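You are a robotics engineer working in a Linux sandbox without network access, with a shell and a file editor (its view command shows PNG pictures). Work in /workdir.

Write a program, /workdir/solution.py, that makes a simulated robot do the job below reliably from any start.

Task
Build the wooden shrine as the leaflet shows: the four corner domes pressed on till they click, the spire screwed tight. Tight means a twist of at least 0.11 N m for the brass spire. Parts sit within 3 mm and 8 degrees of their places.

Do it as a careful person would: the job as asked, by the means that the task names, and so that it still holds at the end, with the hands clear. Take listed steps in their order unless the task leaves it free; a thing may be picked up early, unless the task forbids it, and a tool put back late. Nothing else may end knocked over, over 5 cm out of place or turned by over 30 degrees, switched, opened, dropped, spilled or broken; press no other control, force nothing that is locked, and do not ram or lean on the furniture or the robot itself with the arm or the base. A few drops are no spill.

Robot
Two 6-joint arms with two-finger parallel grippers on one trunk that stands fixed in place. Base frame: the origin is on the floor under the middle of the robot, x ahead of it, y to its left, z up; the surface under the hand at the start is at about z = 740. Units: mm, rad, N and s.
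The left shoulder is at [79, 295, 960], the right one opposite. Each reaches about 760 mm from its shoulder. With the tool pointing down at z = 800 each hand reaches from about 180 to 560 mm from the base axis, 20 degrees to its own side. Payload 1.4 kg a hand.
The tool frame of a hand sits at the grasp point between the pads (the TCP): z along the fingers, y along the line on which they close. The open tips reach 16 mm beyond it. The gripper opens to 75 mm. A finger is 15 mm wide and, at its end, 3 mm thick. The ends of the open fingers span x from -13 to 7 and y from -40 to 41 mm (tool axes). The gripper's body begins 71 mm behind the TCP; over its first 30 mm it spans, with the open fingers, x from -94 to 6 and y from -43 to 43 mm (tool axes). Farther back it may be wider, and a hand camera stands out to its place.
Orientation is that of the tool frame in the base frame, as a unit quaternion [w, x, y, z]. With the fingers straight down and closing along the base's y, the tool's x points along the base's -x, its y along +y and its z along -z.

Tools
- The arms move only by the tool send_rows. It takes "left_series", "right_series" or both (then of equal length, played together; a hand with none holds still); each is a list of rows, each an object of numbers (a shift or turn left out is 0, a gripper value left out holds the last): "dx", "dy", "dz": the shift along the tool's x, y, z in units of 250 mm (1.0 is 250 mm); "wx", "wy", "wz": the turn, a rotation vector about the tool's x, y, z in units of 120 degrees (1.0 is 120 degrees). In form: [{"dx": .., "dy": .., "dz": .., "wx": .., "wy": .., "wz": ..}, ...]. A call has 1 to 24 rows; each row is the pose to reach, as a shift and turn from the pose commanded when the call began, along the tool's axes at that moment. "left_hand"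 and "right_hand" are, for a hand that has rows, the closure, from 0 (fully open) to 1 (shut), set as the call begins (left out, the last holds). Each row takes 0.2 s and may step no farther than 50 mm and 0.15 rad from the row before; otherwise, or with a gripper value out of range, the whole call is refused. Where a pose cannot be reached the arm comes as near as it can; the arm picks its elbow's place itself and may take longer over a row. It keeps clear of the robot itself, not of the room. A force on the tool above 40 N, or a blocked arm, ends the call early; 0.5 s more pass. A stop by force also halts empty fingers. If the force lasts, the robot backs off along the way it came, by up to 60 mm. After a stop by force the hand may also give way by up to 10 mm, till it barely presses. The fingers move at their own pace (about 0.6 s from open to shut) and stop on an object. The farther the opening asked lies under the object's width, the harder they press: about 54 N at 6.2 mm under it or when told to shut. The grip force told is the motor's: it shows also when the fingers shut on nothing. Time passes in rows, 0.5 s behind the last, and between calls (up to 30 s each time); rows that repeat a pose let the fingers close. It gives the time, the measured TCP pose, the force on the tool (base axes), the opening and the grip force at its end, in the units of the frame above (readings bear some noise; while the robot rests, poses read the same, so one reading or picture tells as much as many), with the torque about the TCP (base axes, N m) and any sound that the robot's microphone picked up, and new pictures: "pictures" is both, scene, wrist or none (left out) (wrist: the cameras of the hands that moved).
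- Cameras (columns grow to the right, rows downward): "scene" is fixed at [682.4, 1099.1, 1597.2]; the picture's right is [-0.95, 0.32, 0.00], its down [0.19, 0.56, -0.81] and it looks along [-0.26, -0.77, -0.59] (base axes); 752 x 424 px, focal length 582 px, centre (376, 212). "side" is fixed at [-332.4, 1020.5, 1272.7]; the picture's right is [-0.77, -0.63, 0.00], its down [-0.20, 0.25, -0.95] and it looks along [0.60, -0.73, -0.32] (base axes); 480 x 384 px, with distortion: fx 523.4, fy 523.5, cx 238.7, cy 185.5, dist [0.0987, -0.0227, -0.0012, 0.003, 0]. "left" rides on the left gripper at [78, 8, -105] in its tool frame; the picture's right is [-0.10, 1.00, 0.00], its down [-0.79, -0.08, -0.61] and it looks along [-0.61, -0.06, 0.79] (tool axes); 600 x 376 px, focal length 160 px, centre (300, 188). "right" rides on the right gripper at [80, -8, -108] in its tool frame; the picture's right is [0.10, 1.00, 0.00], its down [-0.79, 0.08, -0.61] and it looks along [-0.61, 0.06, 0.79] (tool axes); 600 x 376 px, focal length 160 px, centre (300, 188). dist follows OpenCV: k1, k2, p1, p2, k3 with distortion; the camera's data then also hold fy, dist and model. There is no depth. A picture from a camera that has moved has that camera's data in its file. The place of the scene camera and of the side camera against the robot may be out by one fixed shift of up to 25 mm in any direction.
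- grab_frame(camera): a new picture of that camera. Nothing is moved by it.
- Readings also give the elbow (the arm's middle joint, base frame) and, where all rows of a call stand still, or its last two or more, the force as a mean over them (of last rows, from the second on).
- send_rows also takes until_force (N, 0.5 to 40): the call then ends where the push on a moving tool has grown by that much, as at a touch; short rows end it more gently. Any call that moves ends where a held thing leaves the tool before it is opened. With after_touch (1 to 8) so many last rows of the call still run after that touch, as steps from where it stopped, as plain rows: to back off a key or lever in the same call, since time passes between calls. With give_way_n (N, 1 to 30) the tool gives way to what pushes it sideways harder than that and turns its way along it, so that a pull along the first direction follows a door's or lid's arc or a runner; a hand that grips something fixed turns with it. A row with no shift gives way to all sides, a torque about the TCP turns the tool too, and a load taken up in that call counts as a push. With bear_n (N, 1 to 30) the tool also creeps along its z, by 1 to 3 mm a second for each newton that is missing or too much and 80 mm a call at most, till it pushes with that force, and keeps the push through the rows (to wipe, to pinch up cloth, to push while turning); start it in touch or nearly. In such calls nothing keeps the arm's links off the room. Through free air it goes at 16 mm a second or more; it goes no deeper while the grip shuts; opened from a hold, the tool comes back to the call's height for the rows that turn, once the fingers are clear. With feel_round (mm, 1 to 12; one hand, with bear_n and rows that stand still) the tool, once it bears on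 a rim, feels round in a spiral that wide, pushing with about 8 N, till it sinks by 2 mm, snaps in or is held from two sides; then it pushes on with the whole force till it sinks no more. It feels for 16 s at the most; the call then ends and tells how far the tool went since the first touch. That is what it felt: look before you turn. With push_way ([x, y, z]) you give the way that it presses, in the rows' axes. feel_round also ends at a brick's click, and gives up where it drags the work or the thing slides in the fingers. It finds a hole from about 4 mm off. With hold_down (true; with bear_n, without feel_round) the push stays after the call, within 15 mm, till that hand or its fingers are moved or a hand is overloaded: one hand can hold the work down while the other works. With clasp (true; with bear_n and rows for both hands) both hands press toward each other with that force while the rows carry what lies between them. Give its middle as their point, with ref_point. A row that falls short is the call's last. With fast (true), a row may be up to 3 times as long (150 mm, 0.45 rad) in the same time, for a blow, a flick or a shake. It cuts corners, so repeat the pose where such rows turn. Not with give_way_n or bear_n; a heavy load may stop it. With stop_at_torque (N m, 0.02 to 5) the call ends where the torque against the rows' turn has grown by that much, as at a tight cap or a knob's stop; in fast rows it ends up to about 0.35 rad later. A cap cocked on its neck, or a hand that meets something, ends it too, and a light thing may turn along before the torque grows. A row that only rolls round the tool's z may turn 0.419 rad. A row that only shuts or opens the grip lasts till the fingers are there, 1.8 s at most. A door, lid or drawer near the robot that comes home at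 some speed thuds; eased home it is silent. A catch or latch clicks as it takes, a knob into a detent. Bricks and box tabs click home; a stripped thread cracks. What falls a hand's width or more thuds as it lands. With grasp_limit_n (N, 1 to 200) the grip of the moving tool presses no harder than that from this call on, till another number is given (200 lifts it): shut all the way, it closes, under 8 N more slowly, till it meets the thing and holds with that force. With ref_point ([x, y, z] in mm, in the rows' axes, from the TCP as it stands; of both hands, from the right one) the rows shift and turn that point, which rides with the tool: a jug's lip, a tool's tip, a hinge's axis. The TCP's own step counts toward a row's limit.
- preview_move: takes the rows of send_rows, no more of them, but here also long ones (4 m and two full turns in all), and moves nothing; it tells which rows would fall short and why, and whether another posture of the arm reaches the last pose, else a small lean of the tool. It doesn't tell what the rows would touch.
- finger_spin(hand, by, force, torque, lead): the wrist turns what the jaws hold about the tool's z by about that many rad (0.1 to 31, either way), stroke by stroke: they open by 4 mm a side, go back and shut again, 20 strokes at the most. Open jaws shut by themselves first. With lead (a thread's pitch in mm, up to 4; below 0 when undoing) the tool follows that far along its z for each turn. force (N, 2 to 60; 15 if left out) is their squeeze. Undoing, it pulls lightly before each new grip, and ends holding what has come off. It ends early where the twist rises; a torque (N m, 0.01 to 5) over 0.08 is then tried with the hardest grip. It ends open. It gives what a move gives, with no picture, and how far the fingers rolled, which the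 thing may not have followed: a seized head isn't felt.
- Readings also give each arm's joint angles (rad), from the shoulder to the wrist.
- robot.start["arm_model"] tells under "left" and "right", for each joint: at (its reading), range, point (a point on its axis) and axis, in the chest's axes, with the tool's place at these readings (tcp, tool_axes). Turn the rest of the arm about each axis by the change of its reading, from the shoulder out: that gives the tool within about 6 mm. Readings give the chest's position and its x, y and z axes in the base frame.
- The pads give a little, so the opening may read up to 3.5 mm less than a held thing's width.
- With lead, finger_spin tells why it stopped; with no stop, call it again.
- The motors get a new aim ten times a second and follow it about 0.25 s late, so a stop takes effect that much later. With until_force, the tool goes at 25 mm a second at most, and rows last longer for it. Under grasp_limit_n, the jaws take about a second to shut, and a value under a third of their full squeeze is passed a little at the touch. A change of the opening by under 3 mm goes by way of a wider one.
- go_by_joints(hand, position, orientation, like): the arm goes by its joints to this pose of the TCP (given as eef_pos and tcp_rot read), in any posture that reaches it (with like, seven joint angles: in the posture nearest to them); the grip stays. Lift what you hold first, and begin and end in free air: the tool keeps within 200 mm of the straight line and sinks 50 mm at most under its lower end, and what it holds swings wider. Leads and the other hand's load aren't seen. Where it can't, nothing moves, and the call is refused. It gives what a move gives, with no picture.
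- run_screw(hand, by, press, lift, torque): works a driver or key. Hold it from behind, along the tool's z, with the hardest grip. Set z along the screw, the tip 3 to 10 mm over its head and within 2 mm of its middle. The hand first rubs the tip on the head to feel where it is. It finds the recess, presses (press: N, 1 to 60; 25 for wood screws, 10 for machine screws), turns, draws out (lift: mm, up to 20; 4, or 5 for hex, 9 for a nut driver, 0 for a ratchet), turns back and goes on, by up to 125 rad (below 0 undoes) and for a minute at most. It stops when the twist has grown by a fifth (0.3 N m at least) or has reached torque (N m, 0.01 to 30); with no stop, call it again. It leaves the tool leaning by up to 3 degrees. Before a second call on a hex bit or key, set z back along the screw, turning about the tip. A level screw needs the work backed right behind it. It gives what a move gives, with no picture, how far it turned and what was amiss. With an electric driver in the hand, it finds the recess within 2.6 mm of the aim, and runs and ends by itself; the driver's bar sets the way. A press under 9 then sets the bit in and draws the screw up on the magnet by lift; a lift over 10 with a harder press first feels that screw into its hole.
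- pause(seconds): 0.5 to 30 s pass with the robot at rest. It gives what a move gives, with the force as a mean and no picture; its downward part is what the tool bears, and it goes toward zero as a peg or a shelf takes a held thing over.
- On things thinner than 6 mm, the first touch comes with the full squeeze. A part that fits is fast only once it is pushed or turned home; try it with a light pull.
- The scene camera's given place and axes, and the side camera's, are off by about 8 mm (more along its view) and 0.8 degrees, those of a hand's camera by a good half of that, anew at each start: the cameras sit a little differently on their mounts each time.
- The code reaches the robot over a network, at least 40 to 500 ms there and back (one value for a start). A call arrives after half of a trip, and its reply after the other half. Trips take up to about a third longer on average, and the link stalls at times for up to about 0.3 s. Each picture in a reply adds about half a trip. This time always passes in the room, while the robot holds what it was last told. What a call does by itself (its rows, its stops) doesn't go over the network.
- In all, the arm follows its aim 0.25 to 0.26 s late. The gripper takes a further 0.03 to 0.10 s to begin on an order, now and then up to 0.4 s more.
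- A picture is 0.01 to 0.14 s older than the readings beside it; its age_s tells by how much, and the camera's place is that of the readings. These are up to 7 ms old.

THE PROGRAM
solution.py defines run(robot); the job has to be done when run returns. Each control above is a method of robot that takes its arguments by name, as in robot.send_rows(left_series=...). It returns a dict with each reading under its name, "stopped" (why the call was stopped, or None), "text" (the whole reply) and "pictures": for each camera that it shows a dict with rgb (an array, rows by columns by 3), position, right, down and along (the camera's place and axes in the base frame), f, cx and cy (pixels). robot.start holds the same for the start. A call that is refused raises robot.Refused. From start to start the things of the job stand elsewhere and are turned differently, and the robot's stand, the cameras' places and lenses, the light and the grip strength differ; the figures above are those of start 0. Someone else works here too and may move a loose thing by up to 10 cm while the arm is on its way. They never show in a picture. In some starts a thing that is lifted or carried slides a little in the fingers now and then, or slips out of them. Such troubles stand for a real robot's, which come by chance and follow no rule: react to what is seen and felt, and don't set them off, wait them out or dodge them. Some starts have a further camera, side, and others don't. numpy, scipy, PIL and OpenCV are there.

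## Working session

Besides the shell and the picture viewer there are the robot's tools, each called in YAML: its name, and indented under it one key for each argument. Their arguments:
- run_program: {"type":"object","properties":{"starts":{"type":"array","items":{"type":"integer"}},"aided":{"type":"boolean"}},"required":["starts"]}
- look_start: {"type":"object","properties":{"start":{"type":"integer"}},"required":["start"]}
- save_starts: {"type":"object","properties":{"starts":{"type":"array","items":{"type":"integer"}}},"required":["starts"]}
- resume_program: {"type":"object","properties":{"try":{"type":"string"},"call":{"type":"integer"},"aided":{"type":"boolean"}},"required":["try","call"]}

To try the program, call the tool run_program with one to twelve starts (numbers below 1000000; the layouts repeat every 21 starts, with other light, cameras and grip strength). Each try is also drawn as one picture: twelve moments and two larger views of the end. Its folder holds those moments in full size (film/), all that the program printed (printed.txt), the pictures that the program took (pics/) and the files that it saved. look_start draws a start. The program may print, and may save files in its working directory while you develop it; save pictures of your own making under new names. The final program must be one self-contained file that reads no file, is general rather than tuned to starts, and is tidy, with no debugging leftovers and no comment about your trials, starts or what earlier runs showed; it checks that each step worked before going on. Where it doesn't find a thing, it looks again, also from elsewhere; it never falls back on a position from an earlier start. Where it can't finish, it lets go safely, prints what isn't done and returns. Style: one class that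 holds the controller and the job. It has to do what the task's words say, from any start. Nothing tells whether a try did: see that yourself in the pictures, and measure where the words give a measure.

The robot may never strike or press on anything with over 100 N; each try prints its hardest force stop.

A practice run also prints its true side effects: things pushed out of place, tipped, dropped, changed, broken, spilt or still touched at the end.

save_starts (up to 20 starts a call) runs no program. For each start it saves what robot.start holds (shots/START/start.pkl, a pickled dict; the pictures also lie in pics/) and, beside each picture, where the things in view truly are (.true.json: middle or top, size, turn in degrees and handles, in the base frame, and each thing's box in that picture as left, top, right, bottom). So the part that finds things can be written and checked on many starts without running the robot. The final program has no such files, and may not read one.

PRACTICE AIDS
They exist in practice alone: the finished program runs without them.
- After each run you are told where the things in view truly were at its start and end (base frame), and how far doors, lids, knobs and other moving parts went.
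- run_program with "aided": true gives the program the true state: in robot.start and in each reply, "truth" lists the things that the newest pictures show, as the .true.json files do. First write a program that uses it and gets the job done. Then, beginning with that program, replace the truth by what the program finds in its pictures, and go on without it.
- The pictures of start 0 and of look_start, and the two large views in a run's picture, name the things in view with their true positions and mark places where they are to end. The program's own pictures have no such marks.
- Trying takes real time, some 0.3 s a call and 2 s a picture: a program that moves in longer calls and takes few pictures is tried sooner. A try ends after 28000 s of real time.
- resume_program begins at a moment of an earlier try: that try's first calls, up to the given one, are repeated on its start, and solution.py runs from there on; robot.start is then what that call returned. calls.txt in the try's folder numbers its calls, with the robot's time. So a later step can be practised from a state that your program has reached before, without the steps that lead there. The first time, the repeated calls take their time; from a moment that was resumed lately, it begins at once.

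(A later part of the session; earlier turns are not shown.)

```bash
cd /workdir/dev; cat src/g_handle.py src/h_job.py; cat dbg.py ed.py build.py
```

```text
    # Handling.

    def lose(self, part, why):
        for arm in self.arms:
            arm.held = None if arm.held is part else arm.held
        part.last_seen = (None, self.place(part)) if part.parent in self.arms else (part.parent, part.local)
        part.parent = part.local = None
        raise RuntimeError(f'the {part.kind.name} {why}')

    def confirm(self, arm, part, needed=0.36):
        if (self.look(arm, part)[0] or 0) < needed * (0.5 if part.kind in PLATES else 1):
            self.lose(part, 'is not where it was')

    def check_grip(self, arm):
        if arm.opening < 0.6 * arm.width - 1.5:
            self.lose(arm.held, 'is not in the fingers')

    def take(self, part, leg):
        arm = leg.arm
        self.travel(arm, self.place(part) @ leg.hold @ STANDOFF, leg.width + JAW_ROOM)
        self.confirm(arm, part)
        self.steer(arm, self.place(part) @ leg.hold @ pose(-(14 if part is self.plinth else 7) * Z), within=3, tries=2)
        self.confirm(arm, part, 0.2)
        self.steer(arm, self.place(part) @ leg.hold, tries=4)
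        self.grip(arm, 0)
        offset = twist(pose(-PAD) @ inverse(self.tool(arm)) @ self.place(part) @ leg.hold @ pose(PAD)) * [1, 0, 1, 0, 1, 0]
        self.assume(part, arm, pose(PAD + offset[:3], offset[3:]) @ pose(-PAD) @ inverse(leg.hold), 0)
        rock = 2 if part.kind.symmetry == ROUND else 0.5
        self.doubt(part, spread_about(inverse(part.local) @ pose(PAD), (1, 0.4, 1), (rock, 1 + rock / 2, rock)))
        arm.held, arm.width = part, leg.width
        self.check_grip(arm)

    def lift(self, arm, height):
        self.steer(arm, self.within_reach(arm, pose(height * Z) @ self.tool(arm)), within=4, tries=2)
        self.check_grip(arm)
        self.look(arm, arm.held)

    def stir(self, arm, step, tool):
        """Lowers the held part. Where it stalls it is circled, leaning into its socket. Tells if it has sunk home."""
        point, up = arm.held.local[:3, 3], self.place(step.base)[:3, 2]
        lean = 0 if step.kind is ROOF else -2.5 if step.kind in (*TIERS, DOME, SPIRE) else 2.5
        sight = unit(moved(tool, point) - moved(tool, EYE)) * [1, 1, 0]
        centre, phase, half = np.zeros(3), self.random.uniform(0, 2 * np.pi), 0

        def miss():
            return moved(self.tool(arm), point) - moved(tool, point)

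        self.glide(arm, pose(up * (step.depth - 4)) @ tool, point, 0.3, 3)
        while half < 7:
            height = miss() @ up
            inside = height < step.depth - 3
            if inside:
                self.glide(arm, pose(up * max(height - 14, -1)) @ tool, point, 1, 4)
                if miss() @ up < 3:
                    return True
                if miss() @ up < height - 3:
                    continue
            angles = (half + np.arange(1, 8)[:, None] / 7) * np.pi
            ways = (X * np.cos(angles + phase) + Y * np.sin(angles + phase)) * ramp(angles, 0, 1.2)
            shifts = (ways + 0.5 * np.outer(ways @ sight, sight)) * (1.5 if inside else 2 + angles / 6)
            spins = np.cross(Z, ways) * (1 if inside else lean) + Z * np.sin(2.3 * angles)
            foot = moved(tool, point)
            offsets = pose(foot + centre + shifts + up * min(miss() @ up - 1, step.depth), spins * DEG) @ pose(-foot)
            self.guide(arm, offsets @ tool, point, 4 if step.kind is DOME else 2 + inside * half / 2)
            centre -= 0.4 * (miss() - 0.6 * shifts[-1]) * [1, 1, 0]
            half += 1
        return miss() @ up < max(3, step.depth - 12)

    def let_go(self, arm, base):
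        """Eases off, opens the fingers and draws back."""
        part = arm.held
        self.glide(arm, self.tool(arm), force=0.5 + ROOF_WEIGHT * (part is self.roof))
        place = self.place(part)
        self.assume(part, base, inverse(self.place(base)) @ place, level_spread(part.kind.shape, place, 2, 3))
        arm.held = None
        self.grip(arm, arm.width + JAW_ROOM)
        self.draw_back(arm)

    def draw_back(self, arm):
        self.glide(arm, self.within_reach(arm, pose(4 * Z) @ self.tool(arm) @ STANDOFF), pace=9)

    def set_down(self, arm, place):
        part = arm.held
        self.travel(arm, pose(22 * Z) @ place @ inverse(part.local))
        self.look(arm, part)
        self.check_grip(arm)
        tool, point = place @ inverse(part.local), moved(part.local, part.kind.shape.middle)
        self.steer(arm, pose(7 * Z) @ tool, point, 2)
        self.glide(arm, pose(-2 * Z) @ tool, point, 1, 3)
        self.let_go(arm, None)
        self.register(part, self.resting(part.kind, part.local))
        self.confirm(arm, part)

    def misfit(self, part, step):
        """How far a part is from a step's place: sideways, upward, and by angle. Also the place itself."""
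        local = inverse(self.place(step.base)) @ self.place(part)
        goals = step.goal @ about(Z, np.arange(step.kind.symmetry) * 2 * np.pi / step.kind.symmetry)
        goal = max(goals, key=lambda goal: (goal * local)[:3, :3].sum())
        shift = moved(local, step.kind.shape.middle) - moved(goal, step.kind.shape.middle)
        angle = twist(inverse(goal) @ local)[3:5 if step.kind.symmetry == ROUND else 6]
        return record(aside=norm(shift[:2]), above=shift[2], angle=norm(angle) / DEG, goal=goal)

    def insert(self, arm, step, goal):
        """Lines the held part up over its place by sight, works it in and lets go."""
        part = arm.held

        def tool(height):
            return self.place(step.base) @ pose(Z * height) @ goal @ inverse(part.local)

        self.travel(arm, tool(step.rise + 10))
        for _ in range(3):
            for number, height in enumerate((step.rise - 4, step.depth + 5, step.depth + 5, None)):
                self.look(arm, part, step.base)
                self.check_grip(arm)
                miss = self.place(part)[:3, 3] - (tool(step.depth + 5) @ part.local)[:3, 3]
                if number and norm(miss * [1, 1, 0.25]) < 1.5 + number:
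                    break
                if height is None:
                    raise RuntimeError(f'the {part.kind.name} cannot be lined up')
                self.steer(arm, tool(height), part.local[:3, 3], 2, 2)
            self.sounds.clear()
            if self.stir(arm, step, tool(0)):
                break
            self.doubt(part, self.leeway(part) * 0.15 ** 2)
            self.lift(arm, step.rise + 3 - self.misfit(part, step).above)
        else:
            raise RuntimeError(f'the {part.kind.name} does not go in')
        for force in (5, 9, 14) if part.kind is DOME else ():
            if not self.sounds:
                self.glide(arm, tool(-1), part.local[:3, 3], force)
        self.look(arm, part, step.base)
        self.let_go(arm, step.base)
        self.assume(part, step.base, self.misfit(part, step).goal, spread_about(np.eye(4), 0.7, 1))
        self.confirm(arm, part)

    def plan_strokes(self, part):
        """The arm, the hold and the range of turns about the spire's axis that suit best."""
        place = self.place(part)
        costs = self.reach_costs(SPIRE, place[None], [5])[0]
        self.add_crowding(costs, part, place, 5)
        costs = costs.reshape(2, ROUND, -1)
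        worst = np.maximum.accumulate([np.roll(costs, count, 1) for count in range(11)])[1:]
        worst += 9 / np.arange(1, 11)[:, None, None, None]
        count, number, hold = np.unravel_index(worst.argmin(), (10, 2, len(SPIRE.holds)))
        if np.isinf(worst.min()):
            raise RuntimeError('the spire cannot be turned')
        return self.arms[number], SPIRE.holds[hold], (count + 1) * 15 * DEG

    def screw(self, step):
        part = step.part
        arm, hold, stroke = self.plan_strokes(part)
        turns = np.linspace(0, -stroke, int(np.ceil(stroke / 0.4)) + 1)

        def tool(turn):
            return self.place(part) @ about(Z, turn) @ hold

        def rotate(start, end):
            lead = pose(0.5 * (moved(arm.aim, PAD) - moved(arm.reading, PAD)))
            way = np.linspace(start, end, int(abs(end - start) / 0.09) + 2)[1:]
            self.send(arm, [lead @ self.readings_for(arm, tool(turn)) for turn in way])
            return arm.torque[2]

        self.travel(arm, tool(0) @ STANDOFF, 44)
        self.confirm(arm, part)
        for number in range(int(27 / stroke)):
            self.steer(arm, tool(0), within=1.2)
            self.grip(arm, 0)
            torques = np.array([rotate(*pair) for pair in zip(turns, turns[1:])])
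            self.say('stroke', number, arm.opening, torques * 100, self.place(self.roof))
            self.grip(arm, 44)
            rotate(-stroke, 0)
            self.look(arm, part, self.roof)
            if torques.max() > 0.45:
                break
        self.draw_back(arm)

    # The job.

    def is_home(self, part, step):
        miss = self.misfit(part, step)
        return miss.aside < 2.8 and abs(miss.above) < 2.5 and miss.angle < 7

    def strain(self):
        """How awkward it is to bring the tall parts from their racks to the back of the plinth."""
        total = 0
        for part, step in zip(self.parts, self.steps):
            if step.kind in (SCREEN, PILLAR) and part.local is not None:
                places = np.array([self.place(part), self.place(self.plinth) @ step.goal])
                costs = self.reach_costs(part.kind, places, [20, step.rise + 25])
                total += min(by_family(part.kind, costs).sum(0).min(), 8)
        return total

    def draw_near(self):
        """Slides the plinth a little way if its back is hard to reach."""
        start, blocks = self.plinth.local, self.obstacles(self.plinth)
        blocks = blocks[blocks[..., 2].max(1) > TABLE + BOARD_HEIGHT + 4]
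        options = [(self.strain() - 3, start)]
        for angle, way, yaw in product(np.arange(90, 271, 22.5) * DEG, (25, 42), (0, -12, 12)):
            place = pose(way * (X * np.cos(angle) + Y * np.sin(angle))) @ start @ about(Z, yaw * DEG)
            body = moved(place, PLINTH.blocks)
            if gaps(body[None], blocks, 20)[0] > 12 and self.beyond_board(body).max() < 0:
                self.plinth.local = place
                options.append((self.strain() + abs(yaw) / 20, place))
        self.plinth.local = start
        place = min(options, key=lambda option: option[0])[1]
        leg = place is not start and self.plan(self.plinth, place, 0)
        if leg:
            self.take(self.plinth, leg)
            self.steer(leg.arm, place @ inverse(start) @ self.tool(leg.arm), within=4)
            leg.arm.trim = np.zeros(6)
            self.let_go(leg.arm, None)
            self.register(self.plinth, self.plinth.local, [self.snap(leg.arm)])

    def choose(self, step):
        """The free part of the step's kind that is nearest to its place. A missing one is searched for."""
        used = [other.part for other in self.steps if other.done]
        free = [part for part in self.parts if part.kind is step.kind and part not in used]
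        if all(part.local is None for part in free):
            self.search(free[:1])
        free = [part for part in free if part.local is not None]
        if not free:
            raise RuntimeError(f'the {step.kind.name} is nowhere to be seen')
        return min(free, key=lambda part: norm(self.place(part)[:3, 3] - (self.place(step.base) @ step.goal)[:3, 3]))

    def do_step(self, step):
        """Brings a part to the step's place, in as many legs as it takes."""
        holding = any(arm.held for arm in self.arms)
        part = step.part = step.part if holding else self.choose(step)
        for _ in range(5):
            if not holding:
                if self.is_home(part, step):
                    break
                step.leg = self.plan(part, self.place(step.base) @ step.goal, step.rise)
                if step.leg is None:
                    raise RuntimeError(f'the {part.kind.name} is out of reach')
                step.leg.goal = inverse(self.place(step.base)) @ step.leg.place
                self.take(part, step.leg)
                self.lift(step.leg.arm, 24)
            holding = False
            if step.leg.last:
                self.insert(step.leg.arm, step, step.leg.goal)
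                break
            self.set_down(step.leg.arm, step.leg.place)
        if not self.is_home(part, step):
            raise RuntimeError(f'the {part.kind.name} does not sit right')
        self.assume(part, step.base, self.misfit(part, step).goal, spread_about(np.eye(4), 0.4, 0.3))
        if step.kind is SPIRE:
            self.screw(step)
        step.done = True

    def recover(self):
        """Frees the empty hands after a setback and looks for what has gone missing."""
        for arm in self.arms:
            if arm.held:
                self.grip(arm, 0)
                self.check_grip(arm)
            elif arm.opening < 70:
                self.grip(arm, arm.opening + JAW_ROOM)
                self.draw_back(arm)
        self.search([part for part in self.parts if part.last_seen is not None])

    def persist(self, step):
        for attempt in range(8):
            try:
                if attempt:
                    self.recover()
                return self.do_step(step)
            except RuntimeError as setback:
                print(f'Setback: {setback}.')
                if step.part:
                    step.part.failures += 0.5
        raise RuntimeError(f'the {step.kind.name} could not be fitted')
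import os;os.environ['OPENBLAS_NUM_THREADS']='1'
import sys,time,pickle,io,traceback
import shrine
from shrine import *
from rec import *
Record=SimpleNamespace
cv2.setNumThreads(1)
np.set_printoptions(precision=1,suppress=True,linewidth=190)
KINDS={k:v for k,v in vars(shrine).items() if isinstance(v,Record) and hasattr(v,'holds')}
KINDS.update({f'T{i}':t for i,t in enumerate(TIERS)})
CONST={**KINDS,**{k+'.s':v.shape for k,v in KINDS.items()}}
IDS={id(v):k for k,v in CONST.items()}
class P(pickle.Pickler):
    def persistent_id(s,o):return IDS.get(id(o))
class U(pickle.Unpickler):
    def persistent_load(s,k):return CONST[k]
def pdesc(T):return f"{T[:3,3]} y{np.degrees(np.arctan2(T[1,0],T[0,0])):.0f} t{np.degrees(np.arccos(np.clip(T[2,2],-1,1))):.1f}"
def short(a):
    if isinstance(a,Record):
        if hasattr(a,'score'):return f"<{a.score:.2f} {a.size:.0f} {pdesc(a.place) if getattr(a,'place',None) is not None else ''}{' loose'*getattr(a,'loose',0)}>"
        if hasattr(a,'hold'):return f"<{a.arm.name} w{a.width:.0f} c{a.cost:.1f} last={a.last} {pdesc(a.place)} lean{np.degrees(np.arccos(-(a.place@a.hold)[2,2])):.0f}>"
        if hasattr(a,'aside'):return f'aside {a.aside:.1f} above {a.above:.1f} angle {a.angle:.1f}'
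        if hasattr(a,'place'):return pdesc(a.place)
        if hasattr(a,'rgb'):return f"v{a.n}"
        return getattr(a,'name',None) or a.kind.name+str((a.index-120)//6-3 if hasattr(a,'index') else '')
    if isinstance(a,np.ndarray):return pdesc(a) if a.shape==(4,4) else str(a)
    if isinstance(a,(list,tuple)):return '['+' '.join(map(short,a))+']'
    if isinstance(a,float):return f'{a:.2f}'
    return str(a)
class Debug(ShrineBuilder):
    def __init__(s,robot,out='out.txt',save=True):
        s.out=open(out,'w') if isinstance(out,str) else out;s.save=save;s.base=0;s.depth=0;s.notes=[]
        s.vf=open('views.pkl','wb') if save else None
        super().__init__(robot)
    def say(s,*a):print(s.robot.n+s.base,*[short(x) for x in a],file=s.out,flush=True)
    def state(s,views=False):
        d={k:v for k,v in vars(s).items() if k not in('robot','out','vf','save','base')}
        if not views:d['views']=[]
        return d
    def checkpoint(s,tag):
        s.say('==',tag,f'cpu {time.process_time():.0f} clock',s.robot.last['clock'])
        if s.save:P(open(f'cp{s.robot.n+s.base}.pkl','wb')).dump(s.state())
    def restore(s,run,n):
        vars(s).update(U(open(f'/workdir/runs/{run}/cp{n}.pkl','rb')).load());s.base=n
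    def snap(s,arm):
        s.flush_view();v=super().snap(arm);v.n=s.robot.n+s.base;s.__class__.cur=v;return v
    cur=None
    def flush_view(s):
        v=s.cur;s.__class__.cur=None
        if v is not None and s.vf:
            cam=s.camera(v.arm,v.angles)[0]
            P(s.vf).dump(dict(n=v.n,i=v.n-s.base,arm=v.arm.name,camera=cam,tool=s.chain(v.arm,v.angles)[0],hand=v.hand,ground=v.arm.ground,bodies={t.index:(t.kind.shape,s.place(t)) for t in s.known()}));s.vf.flush()
    def send(s,*a,**k):
        s.flush_view();n=len(s.sounds)
        try:return super().send(*a,**k)
        finally:
            if s.sounds[n:]:s.say(*s.sounds[n:])
    def track(s,view,thing,*a,**k):
        rel=lambda:inverse(s.camera(view.arm,view.angles)[0])@s.place(thing)@pose(thing.kind.shape.middle)
        s.refresh(view);A=rel();r=super().track(view,thing,*a,**k);d=twist(inverse(A)@rel())
        t=f"{thing.kind.name[:4]}:{r or 0:.2f}/{norm(d[:3]):.1f}/{norm(d[3:])/DEG:.1f}"
        if s.depth:s.notes.append(t)
        else:s.say('track',view,t)
        return r
    def stir(s,arm,step,tool):
        s.ref=tool
        try:r=super().stir(arm,step,tool)
        finally:del s.ref
        s.say('stir',step.kind.name,r,*s.path);s.path.clear();return r
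    path=[]
    def guide(s,arm,tools,point,force):
        r=super().guide(arm,tools,point,force)
        if hasattr(s,'ref'):s.path.append('~'*(len(tools)==7)+'%.1f,%.1f,%.1f'%tuple(moved(s.tool(arm),point)-moved(s.ref,point)))
        return r
    def misfit(s,*a):
        r=super().misfit(*a)
        if r.aside<30 and short(r)!=getattr(s,'lm',0):s.lm=short(r);s.say(r)
        return r
    def look(s,arm,*t):
        s.depth=1;s.notes=[]
        try:return super().look(arm,*t)
        finally:s.depth=0;s.say('look',arm.name[0],*s.notes)
def spy(name,args=()):
    def f(s,*a,**k):
        try:r=getattr(ShrineBuilder,name)(s,*a,**k)
        except RuntimeError as e:s.say(name,'RAISED',str(e)[:150]);raise
        s.say(name,*[a[i] for i in args if i<len(a)],'->',r);return r
    if hasattr(ShrineBuilder,name):setattr(Debug,name,f)
for n,a in dict(identify=(0,1,2),register=(0,1),plan=(0,),take=(0,),do_step=(),recover=(),follow=(1,),plan_strokes=()).items():spy(n,a)
shrine.print=lambda *a:None
def go(robot,resume=None,upto=20,cap=260,skip=(),total=2300):
    b=Debug(Recorder(robot));b.robot.limit=520
    try:
        if resume:b.restore(*resume)
        else:b.survey()
        if not any(s.done for s in b.steps):b.robot.limit+=60;b.checkpoint('surveyed');b.draw_near()
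        for i,st in enumerate(b.steps[:upto]):
            if not st.done and i not in skip:
                b.robot.limit=min(total,b.robot.last['clock']+cap+200*(st.kind is SPIRE))
                b.checkpoint(f'step {i} {st.kind.name}')
                try:b.persist(st)
                except RuntimeError as e:
                    if any(a.held for a in b.arms) or st.kind in(PILLAR,ROOF,*TIERS):raise
                    b.say('SKIP',e)
    except (RuntimeError,TimeoutError) as e:print(e);b.say('FAIL',e)
    except Exception:b.say(traceback.format_exc());print(traceback.format_exc()[-300:])
    b.flush_view();b.checkpoint('end')
    print(sum(s.done for s in b.steps),round(time.process_time()))
import glob
def rep(old,new,files=None,all=False):
    hits=[p for p in (files or sorted(glob.glob('/workdir/dev/src/*.py'))) if old in open(p).read()]
    n=sum(open(p).read().count(old) for p in hits)
    if n!=1 and not(all and n):print('!! MATCHES',n,repr(old[:80]));return
    for p in hits:s=open(p).read();open(p,'w').write(s.replace(old,new))
def fn(text):
    """replace whole functions/methods by name; '# after X' first line inserts a new one"""
    import re
    for blk in re.split(r'\n@@\n',text.strip('\n')):
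        after=None
        if blk.startswith('# after '):after,blk=blk.split('\n',1);after=after[8:]
        delete=blk.startswith('# delete ')
        name=blk[9:].strip() if delete else after or re.search(r'def (\w+)',blk).group(1)
        for p in sorted(glob.glob('/workdir/dev/src/*.py')):
            L=open(p).read().split('\n')
            I=[i for i,l in enumerate(L) if re.match(rf'(    )?def {name}\(',l)]
            if I:
                i=I[0];ind=len(L[i])-len(L[i].lstrip());j=i+1
                while j<len(L) and(not L[j].strip() or len(L[j])-len(L[j].lstrip())>ind):j+=1
                while not L[j-1].strip():j-=1
                if L[i-1].strip()=='@staticmethod':i-=1
                gap=['']*(1 if ind else 2)
                if delete:L[i-len(gap):j]=[]
                elif after:L[j:j]=gap+blk.split('\n')
                else:L[i:j]=blk.split('\n')
                open(p,'w').write('\n'.join(L));break
        else:print('!! NO FUNCTION',name)
import glob,sys
src=''.join(open(f).read() for f in sorted(glob.glob('/workdir/dev/src/*.py')))
open('/workdir/dev/shrine.py','w').write(src)
if len(sys.argv)>1:open('/workdir/solution.py','w').write(src)
```

```bash
cd /workdir/dev; cat sm.py lg.py fk.py fe.py rec.py; ls /workdir/runs | tail -15
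```

```text
"""sm.py NNN [starts]: summary of a batch"""
import sys,re,glob
for d in sorted(glob.glob(f'/workdir/runs/{sys.argv[1]}_*'),key=lambda d:int(d.split('start')[-1])):
    if len(sys.argv)>2 and d.split('start')[-1] not in sys.argv[2:]:continue
    o=[];last=None
    for l in open(d+'/out.txt'):
        w=l.split()
        if len(w)<2:continue
        if w[1]=='stir':o.append(w[2][:2]+str(l.count('~'))+('!' if 'False' in l else ''))
        elif 'RAISED' in l and w[1] in('do_step','recover') or w[1] in('FAIL',) or 'Error' in l:
            m=l.split('RAISED')[-1].strip().replace('the ','')[:60]
            if m!=last:o.append(f'[{w[0]} {m}]')
            last=m
        elif w[1]=='==':
            last=None
            if w[2] in('surveyed','end'):o.append('T'+w[-1][:-3])
        elif w[1]=='plan' and 'last=False' in l:o.append('+')
    print(d.split('start')[-1]+':',*o)
"""lg.py RUN a b: compact log"""
import sys,re,glob
r=sys.argv[1];run=r if '_' in r else sorted(glob.glob(f'/workdir/runs/*_start{r}'))[-1].split('/')[-1]
a,b=(int(sys.argv[2]),int(sys.argv[3])) if len(sys.argv)>3 else (0,1e9)
full='f' in sys.argv
out=[]
for l in open(f'/workdir/runs/{run}/out.txt'):
    l=l.rstrip()
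    m=re.match(r'(\d+) (\S+)',l)
    if m and not a<=int(m[1])<=b:continue
    if not full:
        if m and m[2] in('take','follow','recover','track') and 'RAISED' not in l or 'do_step -> None' in l:continue
        l=re.sub(r' boar:\S+','',l)
        l=re.sub(r'(\w\w)\w*:0?\.?(\d\d|1\.00)/',r'\1\2/',l).replace('look ','')
    if m and m[2]=='press' and out and ' press ' in out[-1]:out[-1]+=' '+l.split('-> ')[-1];continue
    out.append(l[:200])
print('\n'.join(out))
"""fk.py RUNS: the whole job on an ideal robot without pictures"""
from sv import *
class Fake:
    class Refused(Exception):pass
    def __init__(s,b):
        s.b=b;s.n=0;s.last={'clock':0};s.P={a.name:a.aim for a in b.arms};s.Q={a.name:a.angles for a in b.arms};s.S={a.name:a.shoulder for a in b.arms};s.O={a.name:a.opening for a in b.arms}
    def send_rows(s,**k):
        s.n+=1;r=dict(stopped=None,text='heard: snap',clock=s.last['clock'])
        for n in s.P:
            if n+'_series' in k:
                T=[np.eye(4)]+[pose(*(np.array([w[c] for c in ROW_KEYS])*ROW_UNITS).reshape(2,3)) for w in k[n+'_series']]
                for A,B in zip(T,T[1:]):
                    d=twist(inverse(A)@B)
                    if norm(d[:3])>50 or norm(d[3:])>.15:raise s.Refused(str(d))
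                for q in joint_angles(inverse(s.S[n])@s.P[n]@np.array(T)):s.Q[n]=np.clip(s.Q[n],q-TRAIL,q+TRAIL)
                s.P[n]=s.P[n]@T[-1];r['clock']+=.6+.2*len(T)
                if n+'_hand' in k:s.O[n]=75*(1-k[n+'_hand']) or s.w
            R=s.S[n]@link_frames(s.Q[n])[-1];r.update({n+'_eef_pos':R[:3,3],n+'_tcp_rot':np.roll(Rotation.from_matrix(R[:3,:3]).as_quat(),1),n+'_opening':s.O[n],n+'_torque':[0,0,0]})
        s.last=r;return r
def fake(r,cp=None):
    b=rebuild(r,cp,9999);b.out=io.StringIO() if 'v' not in sys.argv else sys.stdout;b.robot=Fake(b);b.o=o=[]
    for st,S in zip(b.steps,STEPS):st.goal=S[2];st.depth=S[3]
    b.look=lambda arm,*t:[.9]*len(t);b.search=lambda *a:None;b.snap=lambda arm:None;b.track=lambda *a:.9
    def take(p,leg):
        b.robot.w=leg.width
        if leg.cost>9.5 or p is b.plinth:o.append(f'{p.kind.name[:3]}:{leg.cost:.0f}{"+"*(not leg.last)}')
        ShrineBuilder.take(b,p,leg)
    b.take=take;shrine.print=lambda m:o[-1:]==[m[9:]] or o.append(m[9:])
    return b
if __name__=='__main__':
  for r in sys.argv[1:]:
    if r=='v':continue
    b=fake(r);t=time.time();b.draw_near()
    for st in b.steps:
        try:b.persist(st)
        except RuntimeError:
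            for a in b.arms:a.held=None
            if st.part and st.part.local is not None:b.o.append(pdesc(b.place(st.part)));b.assume(st.part,st.base,st.goal,np.eye(6));st.done=True
    print(r,f"{time.time()-t:.0f}s clock {b.robot.last['clock']:.0f}",*b.o)
"""fe.py RUNS: offline feasibility of all steps from the survey's checkpoint"""
from sv import *
class Stop(Exception):pass
for r in sys.argv[1:]:
    b=rebuild(r,None,9999);b.out=io.StringIO();o=[];t=time.time()
    if any(s.done for s in b.steps):continue
    for st,S in zip(b.steps,STEPS):st.goal=S[2]
    def take(p,leg):o.append(f'DRAG{(leg.place-p.local)[:2,3]}{twist(inverse(p.local)@leg.place)[5]/DEG:.0f}:{leg.cost:.0f}');p.local=leg.place;raise Stop
    b.take=take;s0=b.strain()
    try:b.draw_near()
    except Stop:pass
    o.append(f'strain {s0:.0f}>{b.strain():.0f}')
    b.search=lambda *a:None
    for st in b.steps:
        try:p=st.part=b.choose(st)
        except RuntimeError:o.append(st.kind.name[:2]+':MISSING');continue
        leg=b.plan(p,b.place(st.base)@st.goal,st.rise)
        if not leg or leg.cost>9.5:o.append(st.kind.name[:3]+(f':{leg.cost:.0f}{"+"*(not leg.last)}' if leg else ':X')+(f'({pdesc(b.place(p))})' if not leg or leg.cost>19 else ''))
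        b.assume(p,st.base,st.goal,np.eye(6));st.done=True
    print(r,f'{time.time()-t:.0f}s',*o)
import pickle,cv2,numpy as np,time
class Recorder:
    def __init__(s,robot):
        s.r=robot;s.start=robot.start;s.Refused=robot.Refused;s.f=open('log.pkl','wb');s.n=0;s.put({},robot.start);s.last=robot.start
    def put(s,a,r):
        r=dict(r);r['pictures']={k:{**p,'rgb':cv2.imencode('.png',np.asarray(p['rgb']),[cv2.IMWRITE_PNG_COMPRESSION,1])[1]} for k,p in (r.get('pictures') or {}).items()}
        pickle.dump((a,r),s.f);s.f.flush()
    def send_rows(s,**a):
        if s.last['clock']>getattr(s,'limit',1e9):raise TimeoutError('out of time')
        s.n+=1;s.last=r=s.r.send_rows(**a);s.put(a,r);return r
    def grab_frame(s,**a):
        s.n+=1;r=s.r.grab_frame(**a);s.put(a,{**s.last,**r});return r
def load(run):
    f=open(f'/workdir/runs/{run}/log.pkl','rb');out=[]
    try:
        while 1:out.append(pickle.load(f))
    except (EOFError,pickle.UnpicklingError):return out
def dec(r):
    r=dict(r);r['pictures']={k:{**p,'rgb':cv2.imdecode(p['rgb'],1)} for k,p in r['pictures'].items()};return r
class Replay:
    class Refused(Exception):pass
    def __init__(s,run):s.log=load(run);s.n=0;s.start=s.last=dec(s.log[0][1])
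    def send_rows(s,**a):
        s.n+=1
        if s.n>=len(s.log):raise SystemExit('log ends')
        b,r=s.log[s.n]
        if set(a)!=set(b):raise SystemExit(f'diverged at {s.n} {set(a)} {set(b)}')
        s.last=dec(r);return s.last
    grab_frame=send_rows
022_start4
022_start7
022_start8
023_start0
023_start10
023_start11
023_start12
023_start13
023_start14
023_start15
023_start2
023_start5
023_start6
023_start8
023_start9
```

```bash
cd /workdir/dev; python3 sm.py 023 | cut -c1-700
```

```text
0: T249 se0 ba6 ra1 ra7! ra7! ra1 la1 la1 pi2 pi4 pi1 pi7! pi7! pi7! [393 pillar does not go in] pi7! pi6 ro0 do0 do0 do0 [514 dome is out of reach] [526 large tier is out of reach] [526 526 FAIL large tier could not be fitted] T783
2: [67 67 FAIL no place to look from] T138
5: T290 se0 [140 back screen is out of reach] [149 railing is not where it was] ra1 ra4 la1 la0 pi1 pi1 pi1 pi0 ro0 do1 do0 do0 do1 + la7 mi6 sm3 sp7! sp5 [736 crest is out of reach] T1117
6: T323 se0 ba1 ra2 ra0 la2 la2 pi0 pi1 pi0 pi3 ro7! ro7! ro7! [392 roof does not go in] ro1 do0 do0 + [453 no free way for arm] + [482 a move was refused: row 1 steps farther than a row can; noth] do1 [522 dome is not where it was] [525 a move was refused: row 1 steps farther than a row can; noth] [534 a move was refused: row 1 steps farther than a row can; noth] + [542 a move was refused: row 1 steps farther than a row can; noth] + + + + + + + [549 549 FAIL large tier could not be fitted] T897
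8: T312 se1 ba0 ra1 ra0 la1 la0 pi0 pi1 pi0 pi0 ro0 + do2 [382 a move was refused: row 1 steps farther than a row can; noth] do2 [397 stopped in row 1 (left hand): arm was blocked; commanded pos] do1 [434 stopped in row 1 (left hand): held thing left tool; commande] [435 dome is not in fingers] [471 dome is out of reach] [471 dome is out of reach] + do0 [512 dome is out of reach] + la0 mi0 sm0 sp1 cr4 T1187
9: T433 se0 ba3 ra6 ra2 la0 la2 pi0 pi4 pi4 pi5 + [375 roof is not in fingers] ro0 do0 do0 do0 + do0 [522 large tier is not where it was] la4 mi0 sm0 + sp0 cr2 T1549
10: T415 se0 ba6 ra2 ra4 la1 [261 lamp is out of reach] [281 a move was refused: row 1 steps farther than a row can; noth] [288 288 FAIL pillar could not be fitted] T615
11: T266 se1 ba0 [136 back screen does not sit right] ba0 [158 railing is out of reach] ra1 la0 la3 pi1 pi0 pi1 pi0 + ro0 + [376 a move was refused: row 1 steps farther than a row can; noth] [402 402 FAIL dome could not be fitted] T699
12: T272 se1 ba0 ra1 ra1 la0 la2 pi4 pi3 pi2 pi2 ro0 do0 do0 [376 dome is not where it was] do0 [410 dome is out of reach] + la7 mi7 sm0 [525 small tier does not sit right] sm1 sp4 cr1 T1191
13: T376 se0 [145 seat does not sit right] [147 seat is out of reach] ba0 [168 back screen is not where it was] [239 239 FAIL out of time] T610
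14: [13 13 FAIL plinth was not found] T24
15: T363 se1 [148 back screen is out of reach] [152 railing is not where it was] ra1 ra0 la1 la0 pi0 pi0 pi0 pi0 ro0 do0 do0 do0 do0 [441 large tier is out of reach] [453 453 FAIL large tier could not be fitted] T764
```

```bash
cd /workdir/dev; cat sv.py tr.py; python3 lg.py 10 255 290; python3 lg.py 8 360 384; python3 lg.py 11 360 378
```

```text
"""sv.py RUN n1 n2 ... [s=scale] [c=l,t,r,b] [k=cols] [raw] [on=INDEX r=px]; a-b gives a range"""
from dbg import *
import geo,glob
def rundir(r):
    return r if '_' in r else sorted(glob.glob(f'/workdir/runs/*_start{r}'))[-1].split('/')[-1]
def load_views(run):
    f=open(f'/workdir/runs/{run}/views.pkl','rb');L=load(run);V={}
    try:
        while 1:d=U(f).load();d['pic']=L[d['i']][1]['pictures'][d['arm']];V[d['n']]=d
    except EOFError:return V
def mk(d):
    p=d['pic'];return Record(rgb=cv2.imdecode(p['rgb'],1),focal=p['f'],centre=np.array([p['cx'],p['cy']])-.5,camera=d['camera'],bodies={**d['bodies'],-1:(d['hand'],d['tool'])},n=d['n'])
def draw(v,sc=1.2,crop=(0,0,600,280),raw=False):
    l,t,r,b=crop;M=np.array([[sc,0,(.5-l)*sc-.5],[0,sc,(.5-t)*sc-.5]])
    im=cv2.warpAffine((255*(v.rgb/255.)**.75).astype('uint8')[...,::-1],M,(int((r-l)*sc),int((b-t)*sc)),flags=cv2.INTER_CUBIC)
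    for i,(body,pl) in v.bodies.items():
        if i>=0 and not raw:
            for u,w in outline(v,body,pl,i).pixel@M[:,:2]+M[:,2]:cv2.circle(im,(int(u*16),int(w*16)),4,(0,255,0),-1,cv2.LINE_AA if sc>2.5 else cv2.LINE_8,4)
    cv2.putText(im,str(v.n),(3,13),0,.45,(255,0,0),1);return im
def rebuild(run,cp=None,lo=0):
    run=rundir(run);R=Replay(run);b=Debug(R,sys.stdout,False)
    cp=cp or min(int(f.split('cp')[-1][:-4]) for f in glob.glob(f'/workdir/runs/{run}/cp*.pkl'))
    b.restore(run,cp);b.base=0
    for i,(a,r) in enumerate(R.log[:cp+1]):
        if i>lo and r['pictures']:
            R.n=i-1;b.views.append(b.snap(b.arms['right' in r['pictures']]))
    return b
if __name__=='__main__':
    V=load_views(rundir(sys.argv[1]));o=dict(a.split('=') for a in sys.argv if '=' in a);ns=[]
    for a in sys.argv[2:]:
        if a[0].isdigit():lo,hi=(a.split('-')*2)[:2];ns+=[n for n in V if int(lo)<=n<=int(hi)]
    out=[];sc=float(o.get('s',1.2))
    for n in ns:
        v=mk(V[n]);c=eval(o.get('c','0,0,600,280'))
        if 'on' in o:
            i=120+6*(3+int(o['on']));R=int(o.get('r',50))
            if i in v.bodies:body,pl=v.bodies[i];u,w=project(v,moved(inverse(v.camera)@pl,body.middle))
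            else:u,w=300,130
            c=(u-R,w-R,u+R,w+R)
        out.append(draw(v,sc,c,'raw' in sys.argv))
    geo.sheet(out,int(o.get('k',max(1,min(len(out),1450//out[0].shape[1])))))
"""tr.py RUN a b [name]: aims and readings per call"""
from sv import *
def rd(r,n):return pose(r[n+'_eef_pos'],Rotation.from_quat(np.roll(r[n+'_tcp_rot'],-1)).as_rotvec())
def trace(run):
    L=load(rundir(run));aim={n:rd(L[0][1],n) for n in('left','right')}
    for i,(a,r) in enumerate(L):
        for n in aim:
            if n+'_series' in a:
                v=np.array([a[n+'_series'][-1].get(k,0) for k in ROW_KEYS])*ROW_UNITS
                aim[n]=rd(r,n) if r['stopped'] else aim[n]@pose(v[:3],v[3:])
                yield i,n,a,r,aim[n],rd(r,n)
if __name__=='__main__':
  for i,n,a,r,A,R in trace(sys.argv[1]):
    if int(sys.argv[2])<=i<=int(sys.argv[3]):
        S=inverse(pose((60,300 if n=='left' else -300,960)));qa,q=joint_angles(S@A),joint_angles(S@R)
        t=[t for t in r.get('truth') or [] if len(sys.argv)>4 and sys.argv[4] in t['name']]
        t=min(t,key=lambda t:norm(t['centre']-R[:3,3])) if t else None
        print(i,len(a[n+'_series']),R[:3,3],A[:3,3]-R[:3,3],'lag',(qa-q)/DEG,'F',np.array(r[n+'_contact_force']),f'room {joint_room(qa):.2f}' if joint_room(qa)<.1 else '',*([np.r_[t['centre'],t['tilt']]] if t else []))
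256 stir lamp True 0.9,1.0,7.1 ~0.8,2.0,1.3 0.3,0.0,0.5
257 l pl74/1.0/0.1 ro80/0.1/0.0 la79/0.1/0.1
260 aside 2.4 above 1.5 angle 0.1
261 l pl74/1.3/0.1 ro84/0.0/0.0 la98/0.3/0.3
261 aside 0.2 above 0.1 angle 0.3
261 == step 5 lamp cpu 183 clock 575.80
261 plan lamp5 -> None
261 do_step RAISED the lamp is out of reach
265 plan lamp5 -> None
265 do_step RAISED the lamp is out of reach
269 plan lamp5 -> None
269 do_step RAISED the lamp is out of reach
273 plan lamp5 -> None
273 do_step RAISED the lamp is out of reach
277 plan lamp5 -> None
277 do_step RAISED the lamp is out of reach
279 plan lamp5 -> None
279 do_step RAISED the lamp is out of reach
279 plan lamp5 -> None
279 do_step RAISED the lamp is out of reach
279 plan lamp5 -> None
279 do_step RAISED the lamp is out of reach
279 SKIP the lamp could not be fitted
279 == step 6 pillar cpu 191 clock 608.70
279 plan pillar6 -> <right w22 c8.6 last=True [482.6  94.  770.4] y90 t0.2 lean50>
281 take RAISED a move was refused: row 1 steps farther than a row can; nothing moved
281 do_step RAISED a move was refused: row 1 steps farther than a row can; nothing moved
281 plan pillar6 -> <right w22 c9.3 last=True [482.6  94.  770.4] y90 t0.2 lean50>
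282 take RAISED a move was refused: row 1 steps farther than a row can; nothing moved
282 do_step RAISED a move was refused: row 1 steps farther than a row can; nothing moved
282 plan pillar6 -> <right w22 c9.8 last=True [482.6  94.  770.4] y90 t0.2 lean50>
283 take RAISED a move was refused: row 1 steps farther than a row can; nothing moved
283 do_step RAISED a move was refused: row 1 steps farther than a row can; nothing moved
283 plan pillar6 -> <right w22 c9.6 last=True [482.6  94.  770.4] y90 t0.2 lean50>
284 take RAISED a move was refused: row 1 steps farther than a row can; nothing moved
284 do_step RAISED a move was refused: row 1 steps farther than a row can; nothing moved
284 plan pillar6 -> <right w22 c11.4 last=True [482.6  94.  770.4] y90 t0.2 lean50>
285 take RAISED a move was refused: row 1 steps farther than a row can; nothing moved
285 do_step RAISED a move was refused: row 1 steps farther than a row can; nothing moved
285 plan pillar6 -> <right w22 c12.0 last=True [482.6  94.  770.4] y90 t0.2 lean50>
286 take RAISED a move was refused: row 1 steps farther than a row can; nothing moved
286 do_step RAISED a move was refused: row 1 steps farther than a row can; nothing moved
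286 plan pillar6 -> <right w22 c11.4 last=True [482.6  94.  770.4] y90 t0.2 lean50>
287 take RAISED a move was refused: row 1 steps farther than a row can; nothing moved
287 do_step RAISED a move was refused: row 1 steps farther than a row can; nothing moved
287 plan pillar6 -> <right w22 c12.1 last=True [482.6  94.  770.4] y0 t0.2 lean40>
288 take RAISED a move was refused: row 1 steps farther than a row can; nothing moved
288 do_step RAISED a move was refused: row 1 steps farther than a row can; nothing moved
288 FAIL the pillar could not be fitted
288 == end cpu 194 clock 615.20
361 register dome13 [420.9 350.3 754.3] y169 t85.4 -> None
362 l do51/0.0/0.0
362 plan dome13 -> <left w23 c7.2 last=True [ 535.  -102.7  909.5] y-30 t0.1 lean80>
365 l pl00/0.0/0.0 ro00/0.0/0.0 do50/0.0/0.0
367 l pl00/0.0/0.0 ro00/0.0/0.0 do47/0.0/0.0
372 l pl00/0.0/0.0 ro00/0.0/0.0 do45/2.6/1.5
374 l pl00/0.0/0.0 ro72/1.3/0.1 do42/0.3/0.3
377 l pl00/0.0/0.0 ro84/0.6/0.0 do49/0.4/0.2
381 stir dome True 0.2,-1.1,8.8 ~-1.9,1.1,6.6 ~3.1,-0.9,0.2 4.2,-0.6,2.0
382 do_step RAISED a move was refused: row 1 steps farther than a row can; nothing moved
360 r pl69/2.0/0.7 ro84/2.2/0.8
360 aside 0.7 above 0.8 angle 0.7
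360 == step 11 dome cpu 133 clock 639.00
360 plan dome12 -> <left w23 c18.5 last=False [344.3 -26.3 759.9] y-60 t85.4 lean45>
364 l pl00/0.0/0.0 ro00/0.0/0.0 do82/0.5/0.3
367 l pl00/0.0/0.0 ro00/0.0/0.0 do93/0.7/0.4
375 l pl00/0.0/0.0 ro00/0.0/0.0 do99/1.0/0.9
376 do_step RAISED a move was refused: row 1 steps farther than a row can; nothing moved
```

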